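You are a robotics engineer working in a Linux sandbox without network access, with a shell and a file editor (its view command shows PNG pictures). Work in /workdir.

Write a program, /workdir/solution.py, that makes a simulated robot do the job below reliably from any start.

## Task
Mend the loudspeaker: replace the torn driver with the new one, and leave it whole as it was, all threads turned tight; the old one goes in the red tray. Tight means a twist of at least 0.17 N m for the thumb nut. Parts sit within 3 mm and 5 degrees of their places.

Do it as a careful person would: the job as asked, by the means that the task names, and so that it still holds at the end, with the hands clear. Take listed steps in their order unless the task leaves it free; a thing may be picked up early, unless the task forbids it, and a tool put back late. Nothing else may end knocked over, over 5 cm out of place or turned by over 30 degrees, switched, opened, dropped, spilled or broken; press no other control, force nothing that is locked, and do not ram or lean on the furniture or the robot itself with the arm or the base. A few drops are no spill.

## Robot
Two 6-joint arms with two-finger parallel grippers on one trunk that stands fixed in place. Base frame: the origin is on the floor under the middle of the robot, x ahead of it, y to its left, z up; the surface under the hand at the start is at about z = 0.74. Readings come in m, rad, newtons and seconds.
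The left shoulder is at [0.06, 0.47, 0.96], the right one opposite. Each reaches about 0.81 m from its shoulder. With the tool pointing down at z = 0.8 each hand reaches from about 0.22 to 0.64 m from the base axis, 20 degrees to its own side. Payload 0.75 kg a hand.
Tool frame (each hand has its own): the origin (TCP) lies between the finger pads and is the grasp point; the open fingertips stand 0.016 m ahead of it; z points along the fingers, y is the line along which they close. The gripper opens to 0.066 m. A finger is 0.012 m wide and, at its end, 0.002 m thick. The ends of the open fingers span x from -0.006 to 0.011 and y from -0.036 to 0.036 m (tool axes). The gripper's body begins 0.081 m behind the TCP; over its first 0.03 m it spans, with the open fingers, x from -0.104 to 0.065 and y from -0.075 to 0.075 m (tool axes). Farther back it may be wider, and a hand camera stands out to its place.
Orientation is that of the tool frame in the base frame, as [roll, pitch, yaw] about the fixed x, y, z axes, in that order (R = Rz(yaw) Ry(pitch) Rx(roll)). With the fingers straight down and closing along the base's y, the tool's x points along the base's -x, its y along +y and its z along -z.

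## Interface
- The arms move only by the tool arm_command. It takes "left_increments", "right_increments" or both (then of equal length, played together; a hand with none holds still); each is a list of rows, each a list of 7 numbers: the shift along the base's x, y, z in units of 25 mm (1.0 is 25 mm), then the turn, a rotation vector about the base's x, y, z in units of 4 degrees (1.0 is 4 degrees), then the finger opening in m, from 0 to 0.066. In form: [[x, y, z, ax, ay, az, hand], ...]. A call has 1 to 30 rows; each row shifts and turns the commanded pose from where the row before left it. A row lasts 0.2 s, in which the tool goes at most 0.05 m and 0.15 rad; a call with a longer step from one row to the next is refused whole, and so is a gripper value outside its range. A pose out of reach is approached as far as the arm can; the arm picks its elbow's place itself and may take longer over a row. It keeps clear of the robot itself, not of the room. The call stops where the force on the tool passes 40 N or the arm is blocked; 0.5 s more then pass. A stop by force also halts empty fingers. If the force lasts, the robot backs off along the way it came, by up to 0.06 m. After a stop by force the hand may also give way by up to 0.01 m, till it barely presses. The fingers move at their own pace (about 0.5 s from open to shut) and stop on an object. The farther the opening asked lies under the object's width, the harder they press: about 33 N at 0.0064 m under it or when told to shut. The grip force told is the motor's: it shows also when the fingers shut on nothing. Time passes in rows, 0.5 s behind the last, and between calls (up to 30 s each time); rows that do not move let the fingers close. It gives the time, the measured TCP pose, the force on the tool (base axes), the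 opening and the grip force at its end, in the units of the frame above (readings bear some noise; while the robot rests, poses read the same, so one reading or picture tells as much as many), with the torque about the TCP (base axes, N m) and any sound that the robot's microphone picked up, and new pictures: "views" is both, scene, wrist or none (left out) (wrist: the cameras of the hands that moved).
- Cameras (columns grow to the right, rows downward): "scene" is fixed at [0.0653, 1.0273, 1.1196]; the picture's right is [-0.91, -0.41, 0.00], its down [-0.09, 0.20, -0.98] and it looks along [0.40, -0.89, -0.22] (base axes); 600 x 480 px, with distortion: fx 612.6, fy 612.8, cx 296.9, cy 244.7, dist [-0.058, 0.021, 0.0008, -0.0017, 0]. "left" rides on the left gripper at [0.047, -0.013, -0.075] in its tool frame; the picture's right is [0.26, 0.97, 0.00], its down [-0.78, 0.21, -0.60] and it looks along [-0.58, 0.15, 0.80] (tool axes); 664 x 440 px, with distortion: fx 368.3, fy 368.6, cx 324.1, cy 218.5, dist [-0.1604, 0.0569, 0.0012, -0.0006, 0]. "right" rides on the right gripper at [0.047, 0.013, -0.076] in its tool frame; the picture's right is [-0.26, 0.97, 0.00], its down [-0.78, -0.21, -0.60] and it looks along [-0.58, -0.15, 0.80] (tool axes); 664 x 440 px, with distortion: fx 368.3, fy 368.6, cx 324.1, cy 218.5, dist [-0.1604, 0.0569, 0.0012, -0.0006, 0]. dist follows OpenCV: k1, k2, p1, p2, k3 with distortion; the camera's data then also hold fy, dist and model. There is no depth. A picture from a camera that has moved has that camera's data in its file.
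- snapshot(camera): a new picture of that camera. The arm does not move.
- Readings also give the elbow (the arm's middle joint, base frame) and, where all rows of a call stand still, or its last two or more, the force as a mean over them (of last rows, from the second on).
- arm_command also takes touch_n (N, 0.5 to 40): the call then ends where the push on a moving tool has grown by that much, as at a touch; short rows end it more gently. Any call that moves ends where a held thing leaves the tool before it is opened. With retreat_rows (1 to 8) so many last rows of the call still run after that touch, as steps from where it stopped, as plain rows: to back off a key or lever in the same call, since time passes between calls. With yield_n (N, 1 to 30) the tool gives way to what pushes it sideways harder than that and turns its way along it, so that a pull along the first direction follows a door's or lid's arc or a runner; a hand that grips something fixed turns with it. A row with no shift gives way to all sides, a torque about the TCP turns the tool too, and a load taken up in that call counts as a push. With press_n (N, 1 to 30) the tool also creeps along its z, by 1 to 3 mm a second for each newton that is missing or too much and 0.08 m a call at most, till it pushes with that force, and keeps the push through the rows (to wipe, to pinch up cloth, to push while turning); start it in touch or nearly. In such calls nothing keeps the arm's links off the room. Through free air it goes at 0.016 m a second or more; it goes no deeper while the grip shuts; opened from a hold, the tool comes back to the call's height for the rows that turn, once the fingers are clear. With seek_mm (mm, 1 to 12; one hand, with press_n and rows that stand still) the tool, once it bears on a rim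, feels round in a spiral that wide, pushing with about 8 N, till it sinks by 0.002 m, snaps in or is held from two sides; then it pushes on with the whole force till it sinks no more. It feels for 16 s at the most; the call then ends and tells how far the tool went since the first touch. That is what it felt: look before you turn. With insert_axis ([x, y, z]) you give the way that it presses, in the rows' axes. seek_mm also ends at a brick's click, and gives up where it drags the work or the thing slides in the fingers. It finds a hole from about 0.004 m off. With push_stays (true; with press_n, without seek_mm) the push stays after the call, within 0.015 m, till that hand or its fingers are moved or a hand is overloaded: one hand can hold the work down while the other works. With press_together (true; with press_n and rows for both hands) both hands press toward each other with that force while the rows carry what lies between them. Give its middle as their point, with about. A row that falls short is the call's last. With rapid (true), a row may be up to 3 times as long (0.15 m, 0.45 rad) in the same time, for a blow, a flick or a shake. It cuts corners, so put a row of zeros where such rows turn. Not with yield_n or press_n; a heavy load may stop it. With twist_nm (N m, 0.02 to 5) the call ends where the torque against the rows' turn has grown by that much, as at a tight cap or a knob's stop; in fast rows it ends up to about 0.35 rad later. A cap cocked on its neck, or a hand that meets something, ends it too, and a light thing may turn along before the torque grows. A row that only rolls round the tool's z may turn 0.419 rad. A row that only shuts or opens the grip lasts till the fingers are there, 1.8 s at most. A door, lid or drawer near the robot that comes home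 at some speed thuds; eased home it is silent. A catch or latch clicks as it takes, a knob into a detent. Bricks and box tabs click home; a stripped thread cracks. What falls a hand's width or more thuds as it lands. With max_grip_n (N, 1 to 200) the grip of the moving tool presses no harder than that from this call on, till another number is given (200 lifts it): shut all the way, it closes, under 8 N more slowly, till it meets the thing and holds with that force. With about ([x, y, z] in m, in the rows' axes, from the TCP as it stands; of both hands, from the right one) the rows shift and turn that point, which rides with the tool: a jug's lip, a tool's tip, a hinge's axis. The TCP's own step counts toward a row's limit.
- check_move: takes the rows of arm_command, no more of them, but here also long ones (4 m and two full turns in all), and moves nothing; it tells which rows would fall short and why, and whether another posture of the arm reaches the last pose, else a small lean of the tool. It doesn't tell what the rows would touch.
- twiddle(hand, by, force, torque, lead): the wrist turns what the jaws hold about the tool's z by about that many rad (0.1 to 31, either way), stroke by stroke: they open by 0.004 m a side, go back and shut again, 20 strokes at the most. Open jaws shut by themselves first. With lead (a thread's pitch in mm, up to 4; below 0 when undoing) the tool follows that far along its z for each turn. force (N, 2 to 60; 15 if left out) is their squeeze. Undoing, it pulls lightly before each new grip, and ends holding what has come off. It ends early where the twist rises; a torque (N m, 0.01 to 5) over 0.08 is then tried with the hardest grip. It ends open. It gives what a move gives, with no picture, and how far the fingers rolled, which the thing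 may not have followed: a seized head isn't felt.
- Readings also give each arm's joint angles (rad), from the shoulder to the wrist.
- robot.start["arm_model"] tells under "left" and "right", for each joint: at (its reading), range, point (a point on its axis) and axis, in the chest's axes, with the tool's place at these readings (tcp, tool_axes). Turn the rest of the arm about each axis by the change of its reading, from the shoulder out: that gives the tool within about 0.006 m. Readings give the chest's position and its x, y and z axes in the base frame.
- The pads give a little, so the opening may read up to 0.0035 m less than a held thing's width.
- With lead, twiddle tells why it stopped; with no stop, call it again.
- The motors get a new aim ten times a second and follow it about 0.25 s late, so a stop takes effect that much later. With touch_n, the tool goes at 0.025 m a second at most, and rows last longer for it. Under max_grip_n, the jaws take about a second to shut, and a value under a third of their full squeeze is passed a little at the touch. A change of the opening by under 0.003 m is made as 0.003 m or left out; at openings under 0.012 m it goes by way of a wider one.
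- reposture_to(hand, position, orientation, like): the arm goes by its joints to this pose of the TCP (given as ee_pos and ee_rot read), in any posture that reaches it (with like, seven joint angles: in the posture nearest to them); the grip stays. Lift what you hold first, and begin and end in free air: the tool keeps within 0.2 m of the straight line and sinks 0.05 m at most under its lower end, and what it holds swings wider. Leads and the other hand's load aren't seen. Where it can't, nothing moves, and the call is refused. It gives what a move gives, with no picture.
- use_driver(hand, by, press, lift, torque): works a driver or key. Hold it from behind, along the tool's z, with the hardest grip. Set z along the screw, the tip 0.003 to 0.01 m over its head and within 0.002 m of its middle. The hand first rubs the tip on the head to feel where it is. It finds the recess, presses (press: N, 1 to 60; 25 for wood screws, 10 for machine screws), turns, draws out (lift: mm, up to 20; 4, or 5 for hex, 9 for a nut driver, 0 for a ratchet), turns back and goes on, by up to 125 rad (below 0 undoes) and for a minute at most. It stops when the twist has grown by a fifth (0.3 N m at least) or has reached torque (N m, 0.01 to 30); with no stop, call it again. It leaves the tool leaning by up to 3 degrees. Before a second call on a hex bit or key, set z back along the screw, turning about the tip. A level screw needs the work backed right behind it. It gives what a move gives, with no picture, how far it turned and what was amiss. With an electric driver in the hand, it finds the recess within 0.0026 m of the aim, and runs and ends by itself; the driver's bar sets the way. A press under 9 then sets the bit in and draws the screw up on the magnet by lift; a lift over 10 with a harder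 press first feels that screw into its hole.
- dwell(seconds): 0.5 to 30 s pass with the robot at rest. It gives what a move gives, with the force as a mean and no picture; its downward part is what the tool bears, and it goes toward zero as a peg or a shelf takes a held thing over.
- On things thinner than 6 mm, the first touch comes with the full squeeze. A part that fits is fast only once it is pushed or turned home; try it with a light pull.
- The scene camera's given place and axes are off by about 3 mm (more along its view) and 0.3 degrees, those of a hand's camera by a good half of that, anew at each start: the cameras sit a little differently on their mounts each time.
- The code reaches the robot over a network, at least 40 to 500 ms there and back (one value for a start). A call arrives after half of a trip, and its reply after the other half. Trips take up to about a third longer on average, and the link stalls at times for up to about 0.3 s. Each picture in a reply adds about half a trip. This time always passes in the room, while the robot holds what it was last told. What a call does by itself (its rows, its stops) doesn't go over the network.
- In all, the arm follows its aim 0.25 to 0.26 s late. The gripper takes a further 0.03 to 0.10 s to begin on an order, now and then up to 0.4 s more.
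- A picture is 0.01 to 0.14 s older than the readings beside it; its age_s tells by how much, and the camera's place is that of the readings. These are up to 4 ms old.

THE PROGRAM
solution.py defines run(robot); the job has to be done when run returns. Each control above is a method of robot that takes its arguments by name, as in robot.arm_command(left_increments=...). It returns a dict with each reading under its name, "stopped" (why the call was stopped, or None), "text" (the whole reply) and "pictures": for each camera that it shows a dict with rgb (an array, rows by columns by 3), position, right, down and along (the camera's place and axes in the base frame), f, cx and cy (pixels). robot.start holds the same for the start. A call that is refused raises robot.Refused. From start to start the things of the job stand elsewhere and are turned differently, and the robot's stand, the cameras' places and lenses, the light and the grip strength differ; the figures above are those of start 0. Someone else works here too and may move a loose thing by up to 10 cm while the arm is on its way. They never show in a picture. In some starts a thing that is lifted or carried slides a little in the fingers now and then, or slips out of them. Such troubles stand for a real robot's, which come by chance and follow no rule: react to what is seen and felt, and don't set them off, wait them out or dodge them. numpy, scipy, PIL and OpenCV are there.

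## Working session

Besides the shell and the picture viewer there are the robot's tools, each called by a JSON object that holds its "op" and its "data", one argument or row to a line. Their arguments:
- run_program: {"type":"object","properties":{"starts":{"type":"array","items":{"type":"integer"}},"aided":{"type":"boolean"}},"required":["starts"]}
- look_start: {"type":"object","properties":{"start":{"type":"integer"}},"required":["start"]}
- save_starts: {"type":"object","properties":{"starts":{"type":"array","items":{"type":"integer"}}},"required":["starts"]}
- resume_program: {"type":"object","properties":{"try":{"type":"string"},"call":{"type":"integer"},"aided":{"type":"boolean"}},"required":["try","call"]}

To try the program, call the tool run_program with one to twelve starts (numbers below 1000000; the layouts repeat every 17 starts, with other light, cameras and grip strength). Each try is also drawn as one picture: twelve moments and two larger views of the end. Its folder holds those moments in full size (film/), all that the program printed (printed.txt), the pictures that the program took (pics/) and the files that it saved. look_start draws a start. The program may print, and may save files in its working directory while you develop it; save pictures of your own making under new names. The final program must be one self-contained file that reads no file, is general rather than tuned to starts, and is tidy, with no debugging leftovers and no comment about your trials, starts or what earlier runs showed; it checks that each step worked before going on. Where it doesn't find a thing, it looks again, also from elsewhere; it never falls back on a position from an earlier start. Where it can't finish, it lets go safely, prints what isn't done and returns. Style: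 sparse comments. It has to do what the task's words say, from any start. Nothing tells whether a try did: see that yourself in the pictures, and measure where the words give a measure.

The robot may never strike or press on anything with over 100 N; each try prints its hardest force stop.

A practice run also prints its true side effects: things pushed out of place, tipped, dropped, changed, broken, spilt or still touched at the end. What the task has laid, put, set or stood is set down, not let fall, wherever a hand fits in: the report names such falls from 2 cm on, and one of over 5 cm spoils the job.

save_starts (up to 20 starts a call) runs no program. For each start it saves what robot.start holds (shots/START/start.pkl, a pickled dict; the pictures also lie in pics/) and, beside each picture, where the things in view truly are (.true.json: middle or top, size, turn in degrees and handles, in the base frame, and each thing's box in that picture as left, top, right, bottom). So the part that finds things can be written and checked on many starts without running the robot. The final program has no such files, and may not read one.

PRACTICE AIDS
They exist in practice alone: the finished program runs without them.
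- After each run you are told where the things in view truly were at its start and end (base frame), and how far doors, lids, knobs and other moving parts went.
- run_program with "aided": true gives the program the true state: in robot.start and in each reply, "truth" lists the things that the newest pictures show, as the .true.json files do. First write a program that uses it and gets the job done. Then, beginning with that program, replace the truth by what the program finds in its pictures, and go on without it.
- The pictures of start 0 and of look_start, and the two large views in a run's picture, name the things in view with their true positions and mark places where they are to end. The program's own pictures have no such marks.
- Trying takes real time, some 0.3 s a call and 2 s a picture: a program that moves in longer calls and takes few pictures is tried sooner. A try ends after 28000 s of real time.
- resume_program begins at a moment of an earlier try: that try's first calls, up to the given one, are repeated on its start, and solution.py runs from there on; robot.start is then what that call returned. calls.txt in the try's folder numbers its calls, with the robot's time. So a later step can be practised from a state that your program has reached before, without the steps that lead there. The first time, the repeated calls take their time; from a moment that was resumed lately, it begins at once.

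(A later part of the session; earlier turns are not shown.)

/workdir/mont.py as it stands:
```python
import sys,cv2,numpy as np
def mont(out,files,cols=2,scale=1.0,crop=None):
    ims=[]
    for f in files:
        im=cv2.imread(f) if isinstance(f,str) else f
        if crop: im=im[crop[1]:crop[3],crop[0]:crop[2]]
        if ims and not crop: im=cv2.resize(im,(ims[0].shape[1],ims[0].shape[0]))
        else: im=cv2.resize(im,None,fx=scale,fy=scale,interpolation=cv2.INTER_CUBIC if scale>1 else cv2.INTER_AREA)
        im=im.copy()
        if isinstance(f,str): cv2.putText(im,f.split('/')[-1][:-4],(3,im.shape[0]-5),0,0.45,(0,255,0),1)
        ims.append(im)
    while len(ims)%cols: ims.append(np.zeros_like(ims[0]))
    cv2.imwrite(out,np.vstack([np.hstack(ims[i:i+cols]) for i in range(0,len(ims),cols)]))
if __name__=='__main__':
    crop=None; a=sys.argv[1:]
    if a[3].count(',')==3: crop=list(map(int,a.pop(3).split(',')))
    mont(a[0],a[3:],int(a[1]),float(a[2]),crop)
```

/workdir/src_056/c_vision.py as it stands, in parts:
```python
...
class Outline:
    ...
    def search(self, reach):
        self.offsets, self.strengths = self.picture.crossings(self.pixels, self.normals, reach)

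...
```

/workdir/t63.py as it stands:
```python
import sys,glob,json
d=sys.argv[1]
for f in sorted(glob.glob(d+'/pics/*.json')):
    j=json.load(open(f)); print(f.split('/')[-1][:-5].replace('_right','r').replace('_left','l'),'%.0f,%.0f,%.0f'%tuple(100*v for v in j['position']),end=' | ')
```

View /workdir/v/m.png

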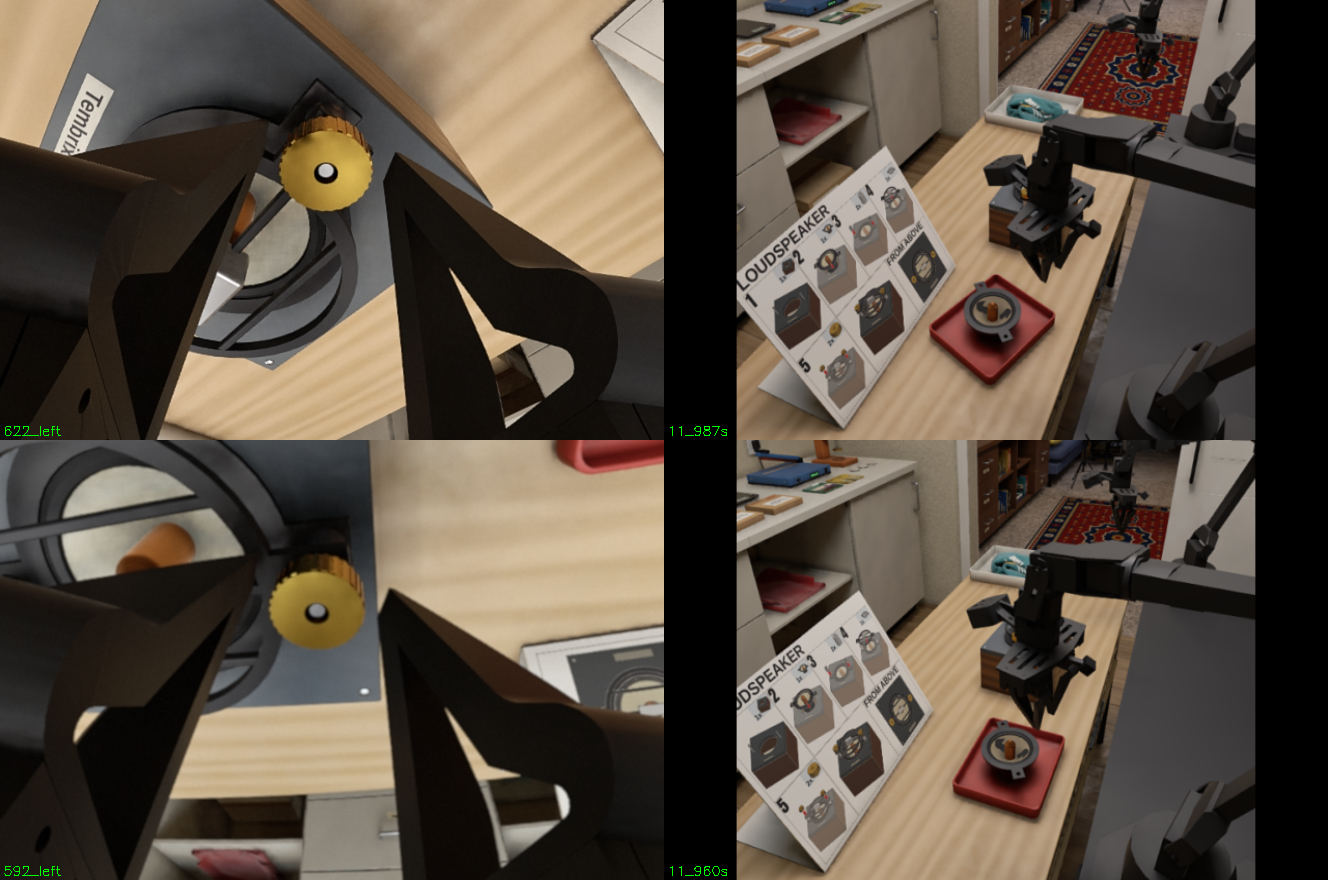

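```bash
cd /workdir && python3 mont.py v/m.png 2 0.9 runs/056_start85/pics/525_right.png runs/056_start85/pics/530_left.png runs/056_start89/pics/477_right.png runs/056_start89/pics/483_left.png; grep -n "left the tool" runs/056_start8[456]/calls.txt | cut -c1-200; head -5 runs/056_start85/calls.txt | cut -c1-200
```

```text
1 17.5 s reposture_to
2 18.4 s reposture_to
3 20.9 s arm_command
4 21.0 s snapshot
5 24.2 s snapshot
```

View /workdir/v/m.png

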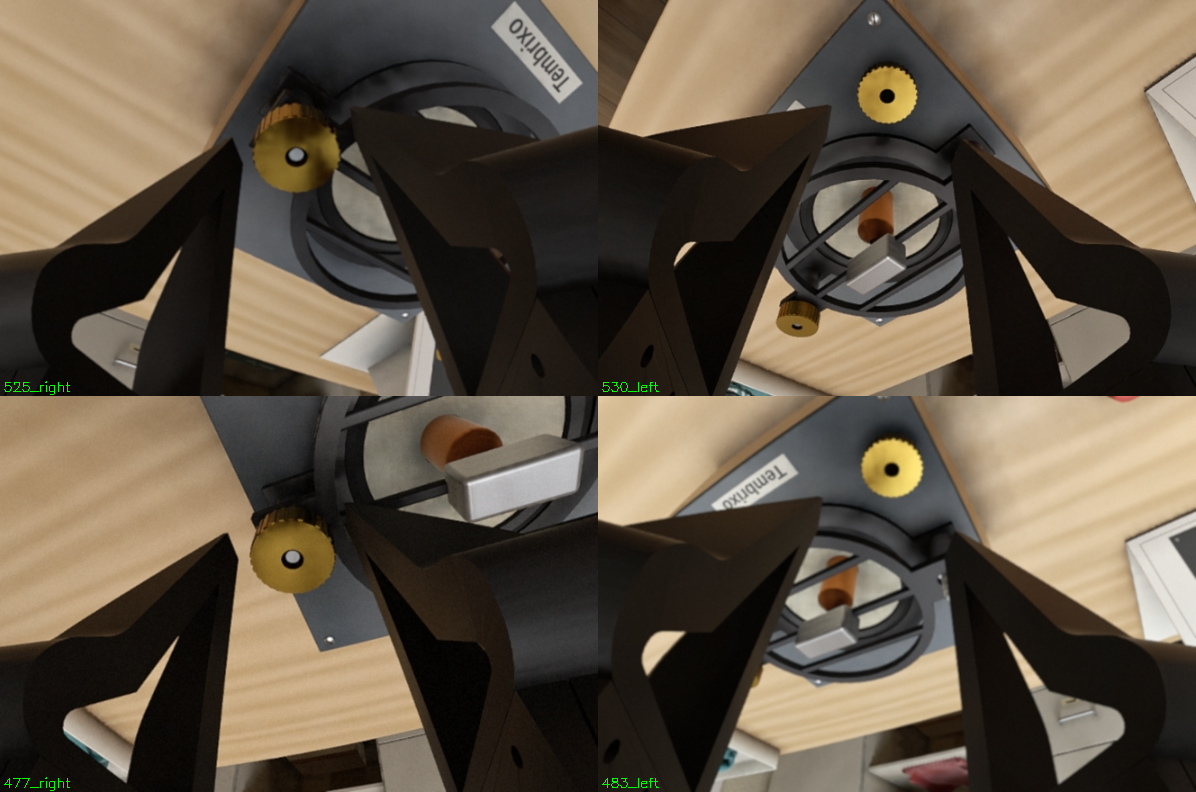

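```bash
cd /workdir && cat > t64.py <<'E'
import glob,re,numpy as np,collections
rows=[]
for f in sorted(glob.glob('runs/0[45]*/log.txt')):
    for l in open(f):
        m=re.match(r'\s+look #(\d+) (\w) \S+ cab ([\d.]+)/(\d+)',l)
        if m: rows.append((f.split('/')[1],int(m[1]),float(m[3]),int(m[4])))
a=np.array([r[2:] for r in rows]); ok=a[:,0]*a[:,1]>25
print(len(a),ok.sum()); print(np.histogram(a[ok,0],np.arange(0,1.01,.05))[0])
low=collections.defaultdict(list)
for r in rows:
    if r[2]*r[3]>25 and r[2]<.55: low[r[0]].append(f'{r[1]}:{r[2]}/{r[3]}')
for k,v in low.items(): print(k,len(v),' '.join(v[:9]))
E
python3 t64.py; grep -n "def sweep" -A32 src/c_vision.py
```

```text
8611 7834
[   0    1    3    7    4    4   13   21   45   61  108  526 1125 1920
 1112  945 1783  156    0    0]
040_start18 3 259:0.44/168 265:0.38/178 270:0.44/131
040_start20 4 251:0.47/157 277:0.34/143 281:0.46/107 561:0.51/149
040_start22 1 118:0.54/316
040_start23 5 235:0.46/96 265:0.48/174 270:0.5/186 277:0.49/190 356:0.54/278
040_start24 2 240:0.54/160 269:0.52/141
040_start25 2 247:0.49/161 271:0.37/105
040_start26 4 157:0.14/398 246:0.46/166 251:0.46/169 259:0.5/176
040_start27 2 184:0.42/69 226:0.48/139
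040_start30 15 244:0.41/165 249:0.39/166 261:0.46/176 264:0.41/177 268:0.39/182 283:0.45/197 289:0.51/133 299:0.47/148 305:0.49/254
040_start31 1 266:0.45/119
040_start32 18 91:0.52/131 99:0.5/130 102:0.53/129 104:0.5/128 106:0.54/130 109:0.53/134 112:0.49/128 114:0.5/123 117:0.52/133
040_start33 4 229:0.52/108 262:0.54/113 268:0.48/107 276:0.31/171
041_start24 1 233:0.48/125
041_start26 7 102:0.21/353 105:0.19/309 156:0.43/204 228:0.21/169 231:0.19/370 245:0.27/156 248:0.2/389
041_start27 2 244:0.44/153 249:0.46/144
041_start30 4 89:0.19/363 111:0.16/369 137:0.09/369 280:0.13/462
041_start33 4 236:0.51/50 269:0.52/115 272:0.49/102 281:0.32/152
041_start34 2 227:0.32/140 233:0.44/102
041_start35 12 55:0.31/196 59:0.35/326 64:0.37/359 66:0.36/297 68:0.36/317 70:0.35/351 72:0.44/300 76:0.43/349 333:0.46/127
041_start36 3 235:0.38/150 241:0.35/149 246:0.49/117
041_start37 1 279:0.41/103
041_start38 1 239:0.5/147
041_start40 2 256:0.37/70 282:0.49/117
043_start26 8 94:0.28/337 264:0.34/81 293:0.46/162 298:0.53/174 307:0.52/163 310:0.46/167 313:0.53/175 327:0.43/133
043_start27 6 129:0.54/272 250:0.38/107 255:0.42/124 263:0.48/165 265:0.48/175 377:0.53/327
043_start35 3 282:0.5/185 286:0.41/198 290:0.53/165
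043_start39 1 55:0.51/335
043_start40 2 255:0.54/114 321:0.47/216
043_start41 1 256:0.5/143
043_start42 2 232:0.51/170 257:0.43/113
043_start43 3 250:0.42/169 255:0.45/166 260:0.49/173
043_start44 7 211:0.41/62 237:0.47/188 242:0.45/196 250:0.5/195 253:0.52/181 359:0.48/302 364:0.49/328
043_start46 3 58:0.52/306 204:0.48/135 233:0.46/112
044_start47 3 124:0.52/304 310:0.42/161 316:0.46/161
044_start48 2 283:0.48/167 288:0.53/166
044_start49 6 134:0.54/314 265:0.52/191 304:0.51/155 357:0.48/142 363:0.54/167 371:0.5/167
044_start51 1 139:0.54/123
044_start52 2 80:0.42/356 299:0.51/122
044_start53 2 313:0.49/222 318:0.53/184
044_start55 2 226:0.5/175 255:0.37/83
044_start57 1 168:0.54/210
044_start58 2 302:0.48/149 306:0.52/158
050_start30 1 152:0.53/249
053_start59 6 292:0.42/145 354:0.54/122 357:0.43/127 365:0.51/146 407:0.53/233 505:0.54/414
053_start60 3 248:0.44/157 253:0.45/158 257:0.54/162
053_start61 3 233:0.46/161 237:0.43/182 241:0.48/180
053_start63 5 119:0.52/310 126:0.53/307 242:0.44/109 247:0.52/124 365:0.52/332
053_start64 1 226:0.52/155
053_start65 2 256:0.44/173 261:0.5/130
053_start66 4 257:0.52/156 262:0.52/167 268:0.52/171 295:0.51/187
053_start67 2 237:0.43/101 245:0.44/115
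053_start68 4 241:0.37/177 248:0.38/174 258:0.42/151 377:0.53/136
053_start69 2 291:0.52/179 296:0.46/172
053_start70 1 231:0.52/96
057_start100 10 73:0.38/118 78:0.51/399 84:0.54/130 249:0.52/204 308:0.17/151 312:0.4/123 322:0.41/114 325:0.41/134 330:0.37/135
057_start101 31 137:0.31/156 210:0.23/150 213:0.36/184 215:0.28/215 217:0.33/207 219:0.27/216 226:0.15/193 228:0.39/213 236:0.36/204
057_start117 4 216:0.47/214 241:0.54/143 293:0.52/188 295:0.51/171
057_start118 3 218:0.54/71 255:0.53/151 264:0.39/159
057_start83 21 77:0.54/128 81:0.49/124 85:0.5/125 89:0.48/123 94:0.49/123 97:0.51/124 99:0.49/121 103:0.47/122 105:0.47/120
057_start89 1 226:0.47/169
057_start94 4 203:0.53/168 237:0.43/147 241:0.42/158 245:0.43/170
057_start95 2 209:0.5/59 238:0.51/192
150:def sweep(picture, shape, middle, reach, yaws, things, count):
151-    """Slides a shape about the level plane through a pose; gives the poses at which its edges fit best."""
152-    back = inv(picture.camera)
153-    others = [(other, back @ where) for other, where in things]
154-    step = 3.5 * np.linalg.norm(apply(back, middle[:3, 3])) / picture.focal[0]
155-    offsets = np.mgrid[-6:7, -6:7, 0:1].reshape(3, -1).T * step
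156-    cells = int(round(reach / (13 * step)))
157-    layers = picture.edge_map(4)
158-    layers = layers - 0.7 * layers.mean(0)
159-    found = []
160-    for cell in np.mgrid[-cells:cells + 1, -cells:cells + 1, 0:1].reshape(3, -1).T * 13 * step:
161-        place = apply(back, middle[:3, 3] + cell)
162-        if place[2] < 0.05 or np.abs(place[:2]).max() > 1.1 * place[2] + shape.size:
163-            continue
164-        for yaw in yaws:
165-            where = pose(middle[:3, 3] + cell, turn(Z * yaw) @ middle[:3, :3])
166-            outline = Outline(picture, shape, back @ where, others, 6.0)
167-            if len(outline.points) > 7:
168-                points = apply(back @ where, outline.points) + (offsets @ back[:3, :3].T)[:, None]
169-                u, v = (picture.project(points.reshape(-1, 3)) + 0.5).astype(int).T.reshape(2, len(offsets), -1)
170-                inside = (u >= 0) & (u < picture.width) & (v >= 0) & (v < picture.height)
171-                scores = (layers[outline.layers, v * inside, u * inside] * inside) @ outline.weights
172-                scores /= outline.weights.sum() + 0.3 * shape.size / step + 4
173-                found.append((scores.max(), shifted(where, offsets[scores.argmax()])))
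174-    best = []
175-    for _, where in sorted(found, key=lambda f: -f[0]):
176-        if len(best) < count and all(np.linalg.norm((where - b)[:3, 3]) > 0.3 * shape.size for b in best):
177-            best.append(where)
178-    return best
179-
180-
181-def brass_patches(picture, but):
182-    """An image of ones and zeros for each patch of brass in a picture, save those about the given places."""
```

```bash
cd /workdir && cat > t65.py <<'E'
import glob,re
n=0
for f in sorted(glob.glob('runs/0[3-5]*/log.txt')):
    L=open(f).read().split('\n')
    if any('practice drop' in l for l in L): continue
    steps=[l for l in L if l.startswith('=====')]
    n+=len(steps)
    cur=''
    for i,l in enumerate(L):
        if l.startswith('====='): cur=l[6:]
        if l.startswith('PRINT') and ('left the tool' in l or 'left the fingers' in l):
            prev=next((x for x in L[i::-1] if x.startswith('  #')),'')
            rec=next((x for x in L[i:i+120] if x.startswith('RECOVER')),'')
            print(f.split('/')[1],'|',cur,'|',re.search(r'#\d+',prev)[0],re.search(r'-> \[[^\]]*\]',prev)[0],'thud' in prev,'|',rec[8:110])
print(n/15)
E
python3 t65.py
```

```text
034_start13 | 10 screw_on right nut | #324 -> [362.5 -62.8 926.1] False | right nut baffle [ 0.07 -0.09 -0.01 | 368.63 -65.83 849.76]
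034_start3 | 9 put_on guard | #388 -> [ 431.1 -523.6  931.9] True | guard table [ 0.00  0.13 -0.46 | 424.91 -528.04 740.31]
034_start6 | 6 put_on new driver | #211 -> [ 439.  -335.4  913.8] False | new driver table [-0.24 -0.11 167.39 | 428.25 -311.59 787.45]
037_start15 | undo right nut | #145 -> [465.8 -13.8 910.6] False | 
038_start6 | 10 put_on guard | #369 -> [ 430.4 -516.   829.3] False | guard table [-0.10  0.05 -134.82 | 438.40 -519.34 740.43]
040_start24 | 1 take_off_nut right nut | #66 -> [409.6 -61.4 911. ] False | right nut studs [ 0.04 -0.07 -2.69 | 409.00 -62.36 880.69]
040_start24 | 11 screw_on right nut | #426 -> [417.9 -64.6 917.2] False | right nut studs [-0.16  0.02 -1.21 | 412.91 -61.04 889.19]
040_start24 | 11 screw_on right nut | #463 -> [419.7 -64.8 912. ] False | right nut studs [ 0.21 -0.15  0.44 | 417.09 -64.10 885.16]
041_start26 | 1 take_off_nut right nut | #99 -> [457.8 -57.8 907.2] False | right nut studs [-0.16  0.29  0.34 | 476.36 -66.16 880.37]
041_start26 | 1 take_off_nut right nut | #138 -> [481.4 -63.5 903.9] False | right nut studs [-0.13  0.31  4.73 | 488.51 -65.25 883.64]
041_start26 | 1 take_off_nut right nut | #153 -> [481.4 -58.3 906.6] False | right nut studs [-0.04  0.47  5.26 | 490.06 -65.25 884.64]
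041_start26 | 1 take_off_nut right nut | #225 -> [507.3 -66.9 902.2] False | right nut studs [-0.07  0.49 17.86 | 520.53 -64.35 887.58]
041_start26 | 1 take_off_nut right nut | #242 -> [515.3 -63.8 905.4] False | right nut studs [ 0.16  0.42 20.76 | 528.05 -63.25 887.23]
041_start30 | 2 take_off_guard guard | #307 -> [480.2 -56.1 936.5] False | guard lost [ 0.32  6.86 24.11 | 481.38 -59.69 904.60]
041_start35 | 0 take_off_nut left nut | #52 -> [463.4  26.9 895.7] False | left nut studs [ 0.06  1.03 -3.87 | 473.15  23.58 884.89]
041_start35 | 7 put_on new driver | #296 -> [ 427.3 -281.1  958. ] True | new driver table [-0.37  0.24 156.93 | 480.88 -298.73 785.89]
041_start35 | 7 put_on new driver | #312 -> [ 482.2 -302.4  901.1] False | new driver table [-0.30  0.12 145.98 | 489.35 -320.96 785.32]
043_start26 | 1 take_off_nut right nut | #91 -> [462.4 -47.5 910.8] False | right nut studs [-0.12  0.06 -6.87 | 465.26 -57.18 880.78]
043_start26 | 11 screw_on right nut | #524 -> [465.9 -62.1 911.7] False | right nut studs [-0.17  0.18 -7.05 | 468.01 -67.41 882.91]
043_start30 | 0 take_off_nut left nut | #59 -> [433.4  73.5 925.8] False | left nut lost [ 0.01  0.01 -52.81 | 435.19  78.34 908.34]
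043_start41 | 7 put_on new driver | #234 -> [ 400.2 -268.9  874.5] False | new driver table [ 0.13 -0.09 -66.26 | 400.97 -268.66 788.63]
043_start45 | 11 screw_on right nut | #366 -> [ 368.  -113.2  924.4] False | right nut baffle [ 0.17 -0.20 -0.32 | 368.32 -114.55 849.99]
053_start68 | 12 put_on guard | #330 -> [ 375.4 -482.5  855.3] False | guard table [-0.44 -0.16 59.33 | 373.83 -484.74 738.72] tilt 0
057_start101 | 1 take_off_nut right nut | #126 -> [397.1 129.4 921.7] True | right nut astray [-0.31 -0.23 -0.00 | 351.73 112.18 742.22] tilt 0
057_start101 | 6 take_off_sleeve right sleeve | #209 -> [461.2  25.6 917.4] False | right sleeve astray [-0.27 -0.29  0.00 | 509.03 128.93 850.13] tilt 0
65.8
```

```bash
cd /workdir && cat src/b_shapes.py | sed -n 1,245p
```

```text
# ---------------------------------------------------------------- the parts' shapes (given in mm)

def scatter(count):
    return (np.arange(count) * 0.6180339887 + 0.31) % 1


class Shape:
    """Upright boxes and cylinders that hide things, and the edges that show in a picture."""

    STEP = 0.4

    def __init__(self, size):
        self.size = size * MM
        self.solids, self.walls, self.curves = [], [], []

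    def curve(self, points, tangents, weight):
        self.curves.append(np.c_[points * MM, tangents, scatter(len(points)), np.full(len(points), weight)])

    def line(self, a, b, weight=1.0):
        a, b = np.array(a, float), np.array(b, float)
        length = np.linalg.norm(b - a)
        at = np.arange(0.5, length - 0.5, self.STEP)[:, None]
        self.curve(a + at * (b - a) / length, np.tile((b - a) / length, (len(at), 1)), weight)

    def circle(self, x, y, z, radius, weight=1.0):
        a = np.linspace(0, 2 * np.pi, int(2 * np.pi * radius / self.STEP), endpoint=False)
        c, s = np.cos(a), np.sin(a)
        self.curve(np.c_[x + radius * c, y + radius * s, z + 0 * a], np.c_[-s, c, 0 * a], weight)

    def rectangle(self, x0, x1, y0, y1, z, weight=1.0):
        corners = [(x0, y0, z), (x1, y0, z), (x1, y1, z), (x0, y1, z)]
        for i in range(4):
            self.line(corners[i - 1], corners[i], weight)

    def box(self, x0, x1, y0, y1, z0, z1, hole=None, weight=1.0):
        self.solids.append((np.array([x0, x1, y0, y1]) * MM, z0 * MM, z1 * MM, hole and np.array(hole) * MM))
        if weight:
            self.rectangle(x0, x1, y0, y1, z0, weight)
            self.rectangle(x0, x1, y0, y1, z1, weight)
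            for x, y in (x0, y0), (x1, y0), (x1, y1), (x0, y1):
                self.line((x, y, z0), (x, y, z1), weight)
            if hole:
                self.circle(*hole[:2], z0, hole[2], weight)
                self.circle(*hole[:2], z1, hole[2], weight)

    def tube(self, x, y, inner, outer, z0, z1, weight=1.0, ends=(True, True)):
        hole = np.array([x, y, inner]) * MM if inner else None
        self.solids.append((np.array([x, y, outer]) * MM, z0 * MM, z1 * MM, hole))
        if weight:
            self.walls.append((x * MM, y * MM, outer * MM, np.arange(z0 + 0.5, z1 - 0.5, self.STEP) * MM, weight))
            for z, shown in zip((z0, z1), ends):
                for radius in inner, outer:
                    if radius and shown:
                        self.circle(x, y, z, radius, weight)

    def merge(self):
        """Drops the edges that lie where two solids join."""
        edges = np.vstack(self.curves)
        x, y, z = edges[:, :3].T
        gap = 0.05 * MM
        for base, z0, z1, hole in self.solids:
            inside = (z > z0 - gap) & (z < z1 + gap)
            if len(base) == 3:
                inside &= np.hypot(x - base[0], y - base[1]) < base[2] - gap
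            else:
                inside &= (x > base[0] + gap) & (x < base[1] - gap) & (y > base[2] + gap) & (y < base[3] - gap)
            if hole is not None:
                inside &= np.hypot(x - hole[0], y - hole[1]) > hole[2] + gap
            edges[inside, 7] = 0
        self.curves = [edges[edges[:, 7] > 0]]

    def edges(self, eye):
        """Rows of point, tangent, rank and weight, with the outlines of the cylinders as seen from eye."""
        if len(self.curves) > 1:
            self.curves = [np.vstack(self.curves)]
        rows = list(self.curves)
        for x, y, radius, heights, weight in self.walls:
            away = np.hypot(eye[0] - x, eye[1] - y)
            if away > 1.2 * radius:
                for side in -1, 1:
                    a = np.arctan2(eye[1] - y, eye[0] - x) + side * np.arccos(radius / away)
                    row = np.tile([x + radius * np.cos(a), y + radius * np.sin(a), 0, 0, 0, 1, 0, weight],
                                  (len(heights), 1))
                    row[:, 2], row[:, 6] = heights, scatter(len(heights))
                    rows.append(row)
        return np.vstack(rows)

    def hides(self, eye, points):
        ray = points - eye
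        ray[np.abs(ray) < 1e-9] = 1e-9
        length = np.linalg.norm(ray, axis=1)
        flat = ray[:, 0] ** 2 + ray[:, 1] ** 2

        def slab(axis, low, high):
            a, b = (low - eye[axis]) / ray[:, axis], (high - eye[axis]) / ray[:, axis]
            return np.minimum(a, b), np.maximum(a, b)

        def disc(x, y, radius):
            middle = ((x - eye[0]) * ray[:, 0] + (y - eye[1]) * ray[:, 1]) / flat
            half = np.sqrt(np.maximum(middle ** 2 - ((x - eye[0]) ** 2 + (y - eye[1]) ** 2 - radius ** 2) / flat, 0))
            return middle - half, middle + half

        def both(a, b):
            return np.maximum(a[0], b[0]), np.minimum(a[1], b[1])

        hidden = np.zeros(len(points), bool)
        for base, z0, z1, hole in self.solids:
            span = disc(*base) if len(base) == 3 else both(slab(0, *base[:2]), slab(1, *base[2:]))
            span = both(both(span, slab(2, z0, z1)), (0, 1))
            through = span[1] - span[0]
            if hole is not None:
                free = both(span, disc(*hole))
                through -= np.maximum(free[1] - free[0], 0)
            hidden |= through * length > 0.1 * MM
        return hidden

    def gap(self, points):
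        """About how far the nearest of the points is from the solids."""
        x, y, z = points[np.linalg.norm(points[:, :2], axis=1) < self.size + 0.02].T
        least = 0.02
        for base, z0, z1, hole in self.solids:
            if len(base) == 3:
                away = np.hypot(x - base[0], y - base[1]) - base[2]
            else:
                away = np.max([base[0] - x, x - base[1], base[2] - y, y - base[3]], axis=0)
            if hole is not None:
                away = np.maximum(away, hole[2] - np.hypot(x - hole[0], y - hole[1]))
            least = np.max([away, z0 - z, z - z1], axis=0).min(initial=least)
        return least


STUD_Y, STUD_TOP = 67, 43.5
CABINET_HEIGHT, CABINET_HALF = 110, 85 * MM
DRIVER_FOOT = 48


def cabinet_shape():
    """Origin in the middle of the baffle, the studs along y, the label toward -x."""
    s = Shape(130)
    s.box(-85, 85, -85, 85, -CABINET_HEIGHT, 0, hole=(0, 0, 47), weight=0)
    s.rectangle(-85, 85, -85, 85, 0)
    s.rectangle(-85, 85, -85, 85, -8.5, 0.3)
    s.rectangle(-85, 85, -85, 85, -CABINET_HEIGHT, 0.3)
    s.rectangle(-78.8, -67.5, -25.5, 25.5, 0.4)
    for a in -1, 1:
        s.tube(0, a * STUD_Y, 0, 3, 0, 42.5, ends=(True, False))
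        s.circle(0, a * STUD_Y, 43.8, 2)
        for b in -1, 1:
            s.circle(77 * a, 77 * b, 0.3, 1.8)
            s.line((85 * a, 85 * b, 0), (85 * a, 85 * b, -CABINET_HEIGHT), 0.5)
    return s


def driver_shape():
    """Origin in the middle of the flange's underside, the ears along y."""
    s = Shape(80)
    s.tube(0, 0, 38, 56, 0.5, 4)
    s.box(-11, 11, 50, 77.3, 0.5, 4, hole=(0, STUD_Y, 4))
    s.box(-11, 11, -77.3, -50, 0.5, 4, hole=(0, -STUD_Y, 4))
    s.merge()
    s.circle(0, 0, 4.2, 45)
    s.tube(0, 0, 0, 10.1, -16, 12, ends=(False, True))
    s.tube(0, 0, 0, 6, 12, 17, weight=0)
    s.circle(0, 0, 20.5, 3)
    return s


def guard_shape():
    """Origin in the middle of the ring's underside, the ears along y."""
    s = Shape(80)
    s.tube(0, 0, 50, 56, 0.5, 5)
    s.box(-11, 11, 53, 77.3, 0.5, 5, hole=(0, STUD_Y, 4))
    s.box(-11, 11, -77.3, -53, 0.5, 5, hole=(0, -STUD_Y, 4))
    s.merge()
    for x, half in (-28, 41), (0, 50), (28, 41):
        s.box(x - 1.5, x + 1.5, -half, half, 1, 4.5)
    s.box(-6, 6, -15, 15, 4, 17.6, weight=0)
    s.rectangle(-6, 6, -15, 15, 17.6)
    return s


def sleeve_shape():
    s = Shape(25)
    s.tube(0, 0, 3.5, 7.55, 0, 22)
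    return s


def nut_shape():
    s = Shape(20)
    s.tube(0, 0, 3.3, 12.4, 13.5, 14, ends=(False, True))
    s.tube(0, 0, 3.3, 12.8, 4.7, 13.5, ends=(True, False))
    s.tube(0, 0, 3.3, 7, 0, 4.7, ends=(True, False))
    s.circle(0, 0, 4.7, 7.1, 2.0)
    s.circle(0, 0, 0, 3.3)
    return s


TRAY_SIZE, TRAY_FLOOR = np.array([200, 170]) * MM, 5 * MM


def tray_shape():
    s = Shape(130)
    for x0, x1, y0, y1 in (-100, 100, -85, -78), (-100, 100, 78, 85), (-100, -93, -85, 85), (93, 100, -85, 85):
        s.box(x0, x1, y0, y1, 0, 28, weight=0)
    s.rectangle(-100, 100, -85, 85, 28)
    s.rectangle(-100, 100, -85, 85, 0)
    s.rectangle(-93, 93, -78, 78, 28, 0.3)
    s.rectangle(-93, 93, -78, 78, 5, 0.5)
    return s


FINGERTIP = 16 * MM
FINGER_HULLS = [
    [(8.3, 0, 16), (8.3, 1.7, 16), (-1, 0, 16), (20.7, 29.5, -46), (20.7, 0, -46), (-30, 7.8, -62), (0, 30, -62)],
    [(26.5, 3.5, -46), (26.5, 23, -46), (27.5, 3.5, -54), (27.5, 23, -54), (15, 3.5, -64), (15, 23, -64)],
]


def fingers_shape(opening):
    """The fingers' outlines, in the tool's frame."""
    s = Shape(60)
    half = opening / MM / 2
    for side in -1, 1:
        s.line((8.5, side * (half + 2.1), 15), (15.9, side * (half + 18.7), -22))
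        s.line((7.8, side * half, 16), (-0.5, side * half, 16), 3.0)
        s.line((-1.7, side * (half + 0.2), 14), (-19.5, side * (half + 5), -34))
    return s


def finger_corners(opening):
    return [(np.array(hull) * MM + Y * opening / 2) * [1, side, 1] for hull in FINGER_HULLS for side in (1, -1)]


def finger_points(opening):
    """For each convex piece of the fingers, points that fill it."""
    return [np.unique(np.linspace(corners[:, None], corners[None], 14).reshape(-1, 3).round(5), axis=0)
            for corners in finger_corners(opening)]


def hand_points(opening):
    body = np.mgrid[-104:66:6.5, -75:76:6, -111:-80:30].reshape(3, -1).T
    camera = np.mgrid[30:66:5, -35:36:5, -68:-67].reshape(3, -1).T
    return np.vstack(finger_points(opening) + [body * MM, camera * MM])
```

```bash
cd /workdir && cat > t66.py <<'E'
import glob,re,numpy as np
for f in sorted(glob.glob('runs/0[3-5]*/log.txt')):
    L=open(f).read().split('\n')
    if any('practice drop' in l for l in L): continue
    last={}; cur=''
    for l in L:
        if l.startswith('====='): cur=l[6:]
        m=re.match(r'\s+TRUTH (loudspeaker cabinet|red tray|new driver) \[([^\]]*)\] (\S+)',l)
        if m:
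            p=np.array(m[2].split(','),float)
            if m[1] in last and np.linalg.norm(p-last[m[1]][0])>.02 and abs(p[2]-last[m[1]][0][2])<.005: print(f.split('/')[1],cur,'|',m[1],((p-last[m[1]][0])*1000).round(),float(m[3])-last[m[1]][1])
            last[m[1]]=p,float(m[3])
E
python3 t66.py; grep -h "not where it should" runs/0[3-5]*/printed.txt | sort | uniq -c | sort -rn | head -20; grep -h "Trying\|Stopped" runs/05[46]*/printed.txt | cut -c1-110| sort | uniq -c
```

```text
034_start14 6 put_on new driver | new driver [ 74. -59.   0.] 5.0
034_start16 10 screw_on right nut | new driver [-12. -18.   0.] 11.0
034_start3 6 put_on new driver | new driver [ 68. -33.   0.] -2.0
034_start6 6 put_on new driver | new driver [-18.  19.   0.] -20.0
038_start15 7 put_on new driver | new driver [ -8. -70.   0.] -2.0
040_start26 3 take_off_sleeve left sleeve | loudspeaker cabinet [ -9. -42.   0.] -8.0
040_start30 11 screw_on right nut | loudspeaker cabinet [ -2. -20.   0.] -14.0
041_start27 7 put_on new driver | new driver [-64.   3.   0.] -1.0
041_start30 1 take_off_nut right nut | loudspeaker cabinet [36. -3.  0.] 23.0
041_start30 1 take_off_nut right nut | loudspeaker cabinet [  0. -44.   0.] -24.0
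041_start35 7 put_on new driver | new driver [ 48. -20.   0.] -12.0
041_start35 7 put_on new driver | new driver [  8. -22.   0.] -10.0
041_start39 0 take_off_nut left nut | new driver [-24.  11.   0.] -22.0
053_start65 9 put_on new driver | new driver [ 39. -54.   0.] -1.0
057_start101 6 take_off_sleeve right sleeve | loudspeaker cabinet [ -4. -29.   0.] -4.0
057_start89 9 put_on new driver | new driver [97. -2.  0.] 1.0
     13 Trying again, as the right nut is not where it should be
     13 Trying again, as the left nut is not where it should be
      8 Trying again, as the new driver is not where it should be
      3 Trying again, as the left sleeve is not where it should be
      3 Trying again, as the guard is not where it should be
      2 Trying again, as the right sleeve is not where it should be
      1 lib.Trouble: the left nut is not where it should be
      1 Trying again, as the torn driver is not where it should be
      1 TROUBLE in 10 screw_on right nut the right nut is not where it should be
      1     raise Trouble(f"the {part.name} is not where it should be")
      1 Stopped, as the new driver cannot be brought to its place. Not done: put on the new driver, put on the right s
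      1 Trying again, as the left arm fell short: stopped in row 1 (left hand): the held thing left the tool; the comm
      1 Trying again, as the left arm fell short: stopped in row 7 (left hand): the held thing left the tool; the comm
      6 Trying again, as the new driver cannot be brought to its place
      1 Trying again, as the new driver is not where it should be
      1 Trying again, as the new driver would not go over the studs
      1 Trying again, as the right arm fell short: stopped in row 1 (right hand): the held thing left the tool; the co
      2 Trying again, as the right arm fell short: stopped in row 6 (right hand): the held thing left the tool; the co
      2 Trying again, as the right nut cannot be brought to its place
```

```bash
cd /workdir && python3 t63.py runs/056_start89 | tail -42 | head -24
```

```text
000l 22,9,117 | 000r 26,-15,118 | 000_scene 15,90,142 | 005r 34,-10,104 | 006r 34,-10,104 | 012l 36,7,101 | 014l 37,6,99 | 016l 37,5,97 | 022l 42,7,98 | 025l 42,7,98 | 028l 42,7,98 | 032l 42,7,98 | 035l 42,7,98 | 038l 42,7,98 | 041l 42,7,98 | 044l 42,7,98 | 047l 42,7,98 | 050l 42,7,98 | 055l 42,7,98 | 058l 43,7,98 | 068l 38,6,100 | 076l 38,5,100 | 078l 33,6,100 | 086l 33,6,100 | 091r 35,-15,102 | 093r 36,-14,99 | 095r 37,-13,97 | 100r 36,-8,97 | 103r 36,-9,97 | 105r 36,-9,97 | 108r 36,-9,97 | 110r 36,-9,98 | 113r 36,-9,97 | 115r 36,-9,98 | 118r 36,-9,98 | 120r 36,-9,98 | 123r 36,-9,98 | 126r 36,-9,98 | 130r 36,-9,98 | 133r 37,-9,98 | 138r 37,-13,100 | 144r 37,-13,100 | 145r 37,-13,100 | 146r 37,-13,100 | 148r 31,-10,99 | 157r 31,-10,100 | 159r 26,-47,108 | 163r 36,-3,100 | 172r 37,-2,100 | 174r 34,-50,100 | 183r 34,-49,88 | 188l 38,6,99 | 197l 38,6,100 | 199l 32,4,99 | 209l 32,4,99 | 213r 37,-13,100 | 223r 37,-13,101 | 225r 31,-9,100 | 230r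 31,-9,101 | 233l 25,30,102 | 237l 34,-0,94 | 248l 34,-0,94 | 251l 28,24,99 | 252_scene 15,90,142 | 259l 28,23,87 | 263l 25,29,102 | 267r 34,-35,104 | 269r 33,-35,90 | 277r 34,-35,104 | 281r 36,-7,99 | 287r 36,-7,98 | 296r 36,-7,97 | 302r 36,-7,99 | 304r 31,-10,100 | 311r 31,-10,100 | 313r 37,-13,101 | 317r 37,-13,99 | 321r 37,-13,98 | 327r 37,-13,100 | 331l 32,4,100 | 338l 32,3,100 | 340l 38,6,100 | 345l 38,5,99 | 354l 38,5,98 | 360l 38,6,100 | 364r 34,-50,100 | 366r 34,-49,87 | 372r 34,-49,100 | 375r 37,-3,100 | 378r 37,-3,99 | 383r 37,-3,98 | 392r 37,-2,101 | 394r 32,-13,100 | 402r 32,-13,100 | 404r 37,-13,100 | 407r 37,-13,99 | 415r 37,-13,98 | 422r 41,-16,98 | 425r 41,-16,98 | 427r 41,-15,98 | 429r 41,-15,98 | 432r 41,-16,98 | 434r 41,-16,98 | 436r 41,-15,98 | 438r 41,-16,98 | 441r 41,-16,98 | 445r 38,-14,98 | 448r 39,-15,98 | 461r 37,-8,97 | 477r 36,-9,97 | 483l 33,6,100 | 489l 33,5,100 | 491l 38,5,100 | 493l 38,5,99 | 501l 38,5,98 | 503l 38,5,100 | 506l 38,5,98 | 517l 38,5,98 | 522l 37,1,97 | 524l 37,1,98 | 526l 37,1,98 | 528l 37,1,98 | 531l 37,1,98 | 534l 37,1,98 | 536l 38,1,98 | 543l 38,1,98 | 546l 38,0,97 | 551l 37,1,97 | 567l 43,7,98 | 580l 43,7,98 | 592l 37,4,97 | 
```

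```bash
cd /workdir && python3 mont.py v/m.png 3 0.66 runs/056_start89/pics/{138,144,145,146,148,157}_right.png; grep -n "===== 1" -A200 runs/057_start89/log.txt | grep -m3 "grasp\|held"
```

```text
215---- grasp right nut right cost 24 lean 0 rel -0 heading 44 gap 8.8 slack 85 load 0.78 1.9s
230-      held right nut [ 0.20  0.16 -0.10 |   0.91  -0.13  18.88] in cab [-0.81  0.94 45.21 |   0.25 -66.23  57.57]
234-      held right nut [ 0.43 -0.01 -0.07 |   0.80  -0.23  18.99] in cab [-0.23 -0.01 45.04 | -54.03 -65.08  57.48]
```

View /workdir/v/m.png

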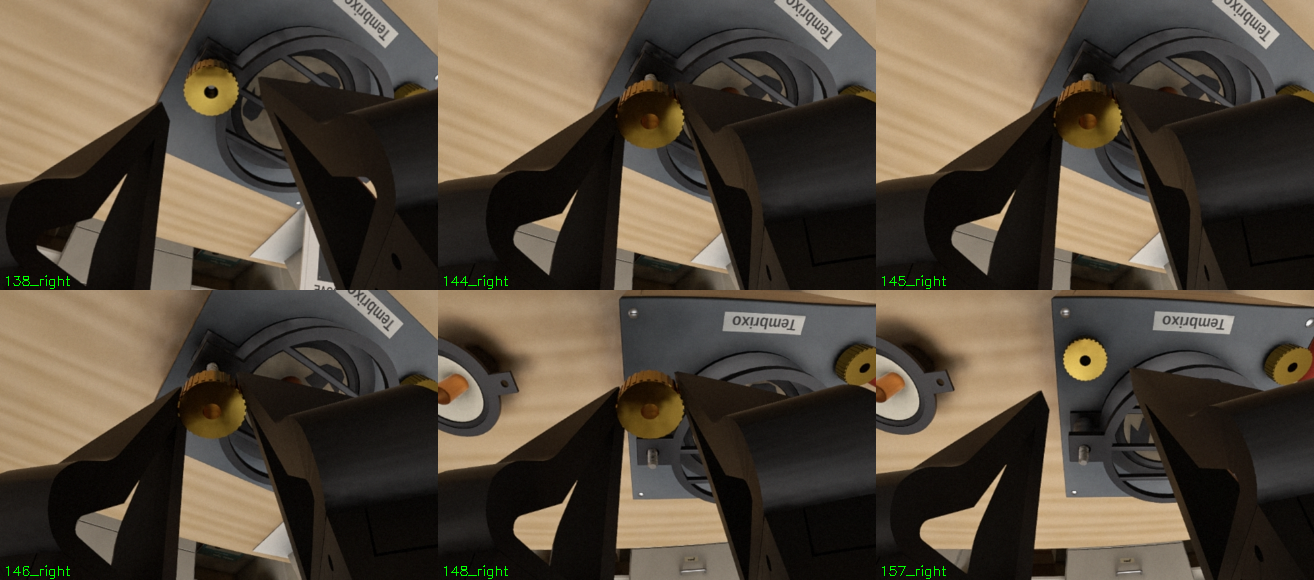

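```bash
cd /workdir && sed -n 567,870p runs/057_start101/log.txt | grep -v "^  #\|corr\|miss" | cut -c1-170 | head -90
```

```text
===== 9 put_on new driver
--- grasp new driver right cost 102 lean 46 rel 40 heading 92 gap 20.0 slack 167 load 0.91 0.6s
  look #283 r 2.5s cab 0.61/326 jump [-1.65 -1.53 -0.65 |  -0.09  -3.09 -12.91] ln:0.64/43 rn:0.57/46 ls:0.04/36 rs:0.10/37
  look #285 r 3.8s cab 0.60/202 jump [-0.39 -0.24 -0.11 |  -0.30   0.54  -1.35] ln:0.69/38 rn:0.62/28 ls:0.19/24 rs:0.50/9 nd:0.62/780
    sink from [ -0.   -0.1 -33.9]
    sink True [ 0.9 -0.2 -0.7]
  look #294 r 2.7s cab 0.20/46 jump [-0.00 -0.00 -0.00 |   0.00   0.00   0.00] rn:0.00/27 rs:0.00/15 nd:0.39/974 
      held new driver [15.93 43.09 37.83 |   4.85  -0.01  13.44] in cab [-0.68  0.49 56.46 | -11.08 -186.48 103.48]
  look #298 r 3.0s cab 0.57/154 jump [ 0.17 -0.89  0.97 |   1.18   1.55  -0.98] ls:0.02/41 nd:0.42/971 
      held new driver [16.45 43.72 38.43 |   5.43  -0.11  13.09] in cab [-0.71  1.27 -2.06 |   0.91  -7.64  61.75]
    seek #298 new driver 0.41 66 [-0.65  1.29 -7.51 | 464.38  60.70 911.52] tilt 1 moved [-0.00 -0.01 -0.01 |   0.00  -0.00   0.01]
    sink from [  0.   -0.3 -16.1]
    sink True [-2.1  0.4 -5.1]
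  look #305 r 2.8s cab 0.51/143 jump [ 0.07  0.10  0.22 |   0.16  -0.49   1.07] ln:0.11/27 ls:0.00/37 nd:0.42/971 
      held new driver [16.48 43.76 38.55 |   5.43  -0.11  13.10] in cab [-0.28  0.33 -0.77 |   1.89   0.36  47.52]
    seek #305 new driver 0.42 71 [-0.26  0.34 -6.13 | 466.39  68.82 897.18] tilt 0 moved [ 0.01  0.00  0.01 |  -0.00  -0.01   0.00]
    sink from [ 1.3 -1.5 -4. ]
    sink False [-0.5 -1.6 -3. ]
  look #315 r 2.8s cab 0.51/96 jump [ 0.02 -0.06  0.47 |  -1.85  -0.14   0.53] ln:0.13/38 ls:0.00/34 nd:0.44/952 
      held new driver [15.68 42.88 39.24 |   5.34  -0.04  13.19] in cab [ 0.38 -0.37 -1.36 |   2.27   1.87  46.00]
    seek #315 new driver 0.43 85 [ 0.37 -0.39 -6.26 | 465.33  70.18 895.65] tilt 1 moved [ 0.00 -0.00  0.00 |   0.00   0.01   0.00]
  look #318 r 2.8s cab 0.54/156 jump [ 0.01 -0.14 -0.22 |   0.06   0.36  -0.32] ln:0.05/18 ls:0.00/51 nd:0.45/950 
      held new driver [15.61 42.80 39.23 |   5.33  -0.03  13.20] in cab [-1.00  0.04 -0.47 |   1.32  -1.26  55.83]
    seek #318 new driver 0.44 94 [-0.99  0.08 -5.57 | 463.85  67.19 905.49] tilt 1 moved [ 0.00 -0.00  0.00 |   0.00   0.00   0.00]
    sink from [ -0.6  -1.2 -14.4]
    sink False [  0.1   0.  -13.9]
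  look #323 r 2.9s cab 0.53/154 jump [ 0.07  0.04  0.07 |   0.39  -0.06  -0.16] ls:0.00/51 nd:0.43/949 
      held new driver [15.60 42.81 39.23 |   5.33  -0.03  13.19] in cab [-0.13  1.04 -0.97 |  -0.55   0.08  57.54]
    seek #323 new driver 0.43 80 [-0.08  1.04 -6.02 | 462.30  68.60 907.18] tilt 1 moved [ 0.00 -0.00  0.01 |  -0.00  -0.00   0.00]
    sink from [-1.1 -0.6 -4.3]
    sink False [-0.4 -0.4 -2.9]
  look #333 r 2.6s cab 0.42/129 jump [ 0.23  0.14  0.58 |  -0.66   0.33   1.89] ln:0.70/74 ls:0.04/29 nd:0.46/921 
      held new driver [14.89 41.10 39.84 |   5.13  -0.00  13.36] in cab [ 0.05 -0.47 -1.76 |   1.12   0.45  44.53]
    seek #333 new driver 0.45 99 [ 0.04 -0.47 -6.23 | 463.81  68.99 894.08] tilt 0 moved [ 0.00 -0.00 -0.00 |  -0.00  -0.00   0.00]
  look #336 r 3.0s cab 0.49/140 jump [ 0.19 -0.14 -0.70 |  -0.68   0.24  -0.58] ln:0.63/15 ls:0.00/53 nd:0.46/920 
      held new driver [14.77 40.93 39.78 |   5.09   0.00  13.38] in cab [-0.60 -0.07  0.09 |   2.34   0.60  59.71]
    seek #336 new driver 0.46 105 [-0.61 -0.05 -4.98 | 464.23  68.88 909.17] tilt 1 moved [-0.00 -0.00 -0.00 |  -0.00   0.00  -0.00]
    sink from [ -0.3  -1.1 -16.1]
    sink True [ 0.2 -0.1 -4. ]
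  look #345 r 2.6s cab 0.39/138 jump [ 0.11  0.11  0.08 |   0.76  -0.02   0.61] ln:0.68/78 ls:0.00/15 nd:0.46/918 
      held new driver [14.81 40.85 39.83 |   5.06  -0.01  13.41] in cab [-1.31  0.68 -0.84 |  -1.02   0.25  46.90]
    seek #345 new driver 0.45 99 [-1.29  0.74 -5.89 | 461.37  68.75 896.32] tilt 1 moved [-0.00  0.00 -0.00 |  -0.00  -0.00  -0.00]
    sink from [-0.4 -1.4 -3.9]
    sink False [-0.6 -1.  -2.2]
  look #356 r 2.9s cab 0.42/133 jump [ 0.07  0.12  0.91 |   1.61  -0.79   0.76] ln:0.70/79 ls:0.01/22 nd:0.46/916 
      held new driver [14.07 39.61 39.59 |   4.99  -0.00  13.49] in cab [ 0.04 -0.12 -1.31 |  -1.05   1.99  44.96]
    seek #356 new driver 0.46 102 [ 0.04 -0.12 -5.47 | 463.06  69.63 894.38] tilt 0 moved [ 0.00  0.00  0.01 |  -0.00  -0.00  -0.00]
  look #359 r 3.2s cab 0.56/156 jump [ 0.17 -0.24 -1.07 |  -1.08   1.25  -1.18] ln:0.64/22 ls:0.00/49 nd:0.48/914 
      held new driver [14.26 39.42 39.55 |   4.92  -0.01  13.52] in cab [-0.76  0.43 -0.82 |   4.37  -2.27  55.98]
    seek #359 new driver 0.47 116 [-0.75  0.47 -5.97 | 466.89  65.41 905.34] tilt 1 moved [-0.01  0.01 -0.00 |  -0.00  -0.00  -0.01]
    sink from [  0.3  -1.1 -14.8]
    sink True [-0.2  0.1 -3.9]
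  look #369 r 2.8s cab 0.44/141 jump [ 0.10  0.05  0.13 |   0.59  -0.44   0.24] ln:0.65/74 ls:0.00/15 nd:0.47/915 
      held new driver [14.38 39.52 39.60 |   4.91  -0.01  13.55] in cab [-0.99  0.47 -1.13 |  -0.42   0.46  47.17]
    seek #369 new driver 0.47 111 [-0.97  0.52 -6.20 | 462.70  68.27 896.51] tilt 1 moved [-0.00  0.01  0.00 |   0.00  -0.00  -0.01]
    sink from [-0.5 -0.3 -3. ]
    sink False [-1.6 -0.6 -2.1]
  look #380 r 2.7s cab 0.45/134 jump [ 0.02  0.07  0.59 |   1.02  -0.31   0.56] ln:0.69/75 ls:0.00/15 nd:0.47/913 
      held new driver [14.59 39.44 39.96 |   4.88  -0.02  13.54] in cab [-0.04  0.09 -1.00 |   0.53   1.12  45.05]
    seek #380 new driver 0.46 107 [-0.03  0.09 -5.51 | 464.70  68.50 894.40] tilt 0 moved [-0.00 -0.00 -0.01 |  -0.00  -0.00   0.00]
  look #382 r 2.4s cab 0.43/164 jump [ 0.00 -0.13 -0.31 |   0.33   0.62   0.08] ln:0.69/52 ls:0.03/32 nd:0.47/913 
      held new driver [14.57 39.29 40.02 |   4.85  -0.02  13.54] in cab [-0.86  1.49 -1.31 |  -7.46  -6.75  59.12]
    seek #382 new driver 0.47 113 [-0.80  1.52 -6.11 | 456.08  61.53 908.51] tilt 2 moved [ 0.00 -0.00 -0.00 |   0.00   0.00   0.00]
    sink from [ -1.6  -0.3 -16.1]
    sink True [-0.7 -1.4 -5.6]
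  look #389 r 2.6s cab 0.41/133 jump [ 0.04  0.06  0.03 |  -0.05  -0.43   0.37] ln:0.67/51 ls:0.04/28 nd:0.48/912 
      held new driver [14.54 39.23 40.01 |   4.82  -0.05  13.53] in cab [ 0.46  0.48 -1.07 |   0.56   1.92  48.76]
    seek #389 new driver 0.47 115 [ 0.48  0.46 -5.86 | 464.82  69.31 898.15] tilt 1 moved [ 0.00 -0.00  0.00 |   0.00   0.00  -0.00]
    sink from [-0.4 -0.7 -1.9]
    sink False [-0.7 -1.2 -1.9]
  look #399 r 2.7s cab 0.43/132 jump [ 0.06  0.07  0.06 |   0.01  -0.14   0.33] ln:0.69/73 ls:0.00/22 nd:0.46/914 
      held new driver [14.61 39.39 40.10 |   4.91  -0.04  13.55] in cab [-0.05  1.31 -1.22 |   0.44   1.44  44.96]
    seek #399 new driver 0.45 100 [ 0.00  1.31 -5.95 | 464.76  68.67 894.34] tilt 1 moved [-0.00  0.00  0.01 |   0.00   0.00  -0.01]
  look #402 r 2.7s cab 0.52/160 jump [ 0.11 -0.16 -0.71 |  -1.07   0.66  -0.92] ln:0.64/24 ls:0.00/50 nd:0.47/913 
      held new driver [14.59 39.24 40.07 |   4.85  -0.04  13.55] in cab [-0.63  0.27 -0.10 |   1.50  -1.80  59.12]
    seek #402 new driver 0.47 114 [-0.61  0.29 -5.48 | 464.50  65.68 908.49] tilt 1 moved [ 0.00 -0.00  0.01 |   0.00   0.00   0.00]
    sink from [ -1.1  -1.3 -17. ]
    sink True [-0.1 -0.1 -4. ]
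  look #409 r 2.6s cab 0.44/144 jump [ 0.08  0.05  0.11 |   0.32  -0.01   0.29] ln:0.65/77 ls:0.01/22 nd:0.47/916 
      held new driver [14.60 39.22 40.10 |   4.85  -0.03  13.55] in cab [-0.79  0.58 -0.51 |  -0.28   0.14  47.16]
    seek #409 new driver 0.46 107 [-0.78  0.64 -5.85 | 463.12  67.71 896.50] tilt 1 moved [-0.02  0.02 -0.00 |  -0.01  -0.01  -0.01]
    sink from [ 0.3 -0.2 -3.7]
    sink False [-0.9 -0.8 -2.5]
  look #413 r 3.0s cab 0.43/133 jump [ 0.05  0.12  0.56 |   0.82  -0.37   0.38] ln:0.67/81 ls:0.00/22 nd:0.47/890 
      held new driver [13.86 38.31 40.07 |   4.81  -0.00  13.60] in cab [-0.04 -0.34 -0.63 |  -0.10   1.39  45.57]
    seek #413 new driver 0.46 107 [-0.06 -0.33 -5.42 | 464.32  68.50 894.92] tilt 0 moved [-0.00  0.00  0.01 |  -0.00  -0.00  -0.00]
  look #416 r 2.4s cab 0.49/160 jump [ 0.07 -0.12 -0.65 |  -1.67   0.62  -1.03] ln:0.62/28 ls:0.00/47 nd:0.48/891 
      held new driver [13.86 38.19 39.99 |   4.77   0.01  13.60] in cab [-0.89  0.16  0.44 |   2.43  -0.81  58.44]
    seek #416 new driver 0.47 115 [-0.88  0.20 -4.94 | 465.23  66.54 907.76] tilt 1 moved [-0.00  0.00  0.00 |  -0.00  -0.00  -0.00]
PRINT Trying again, as the new driver would not go over the studs
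```

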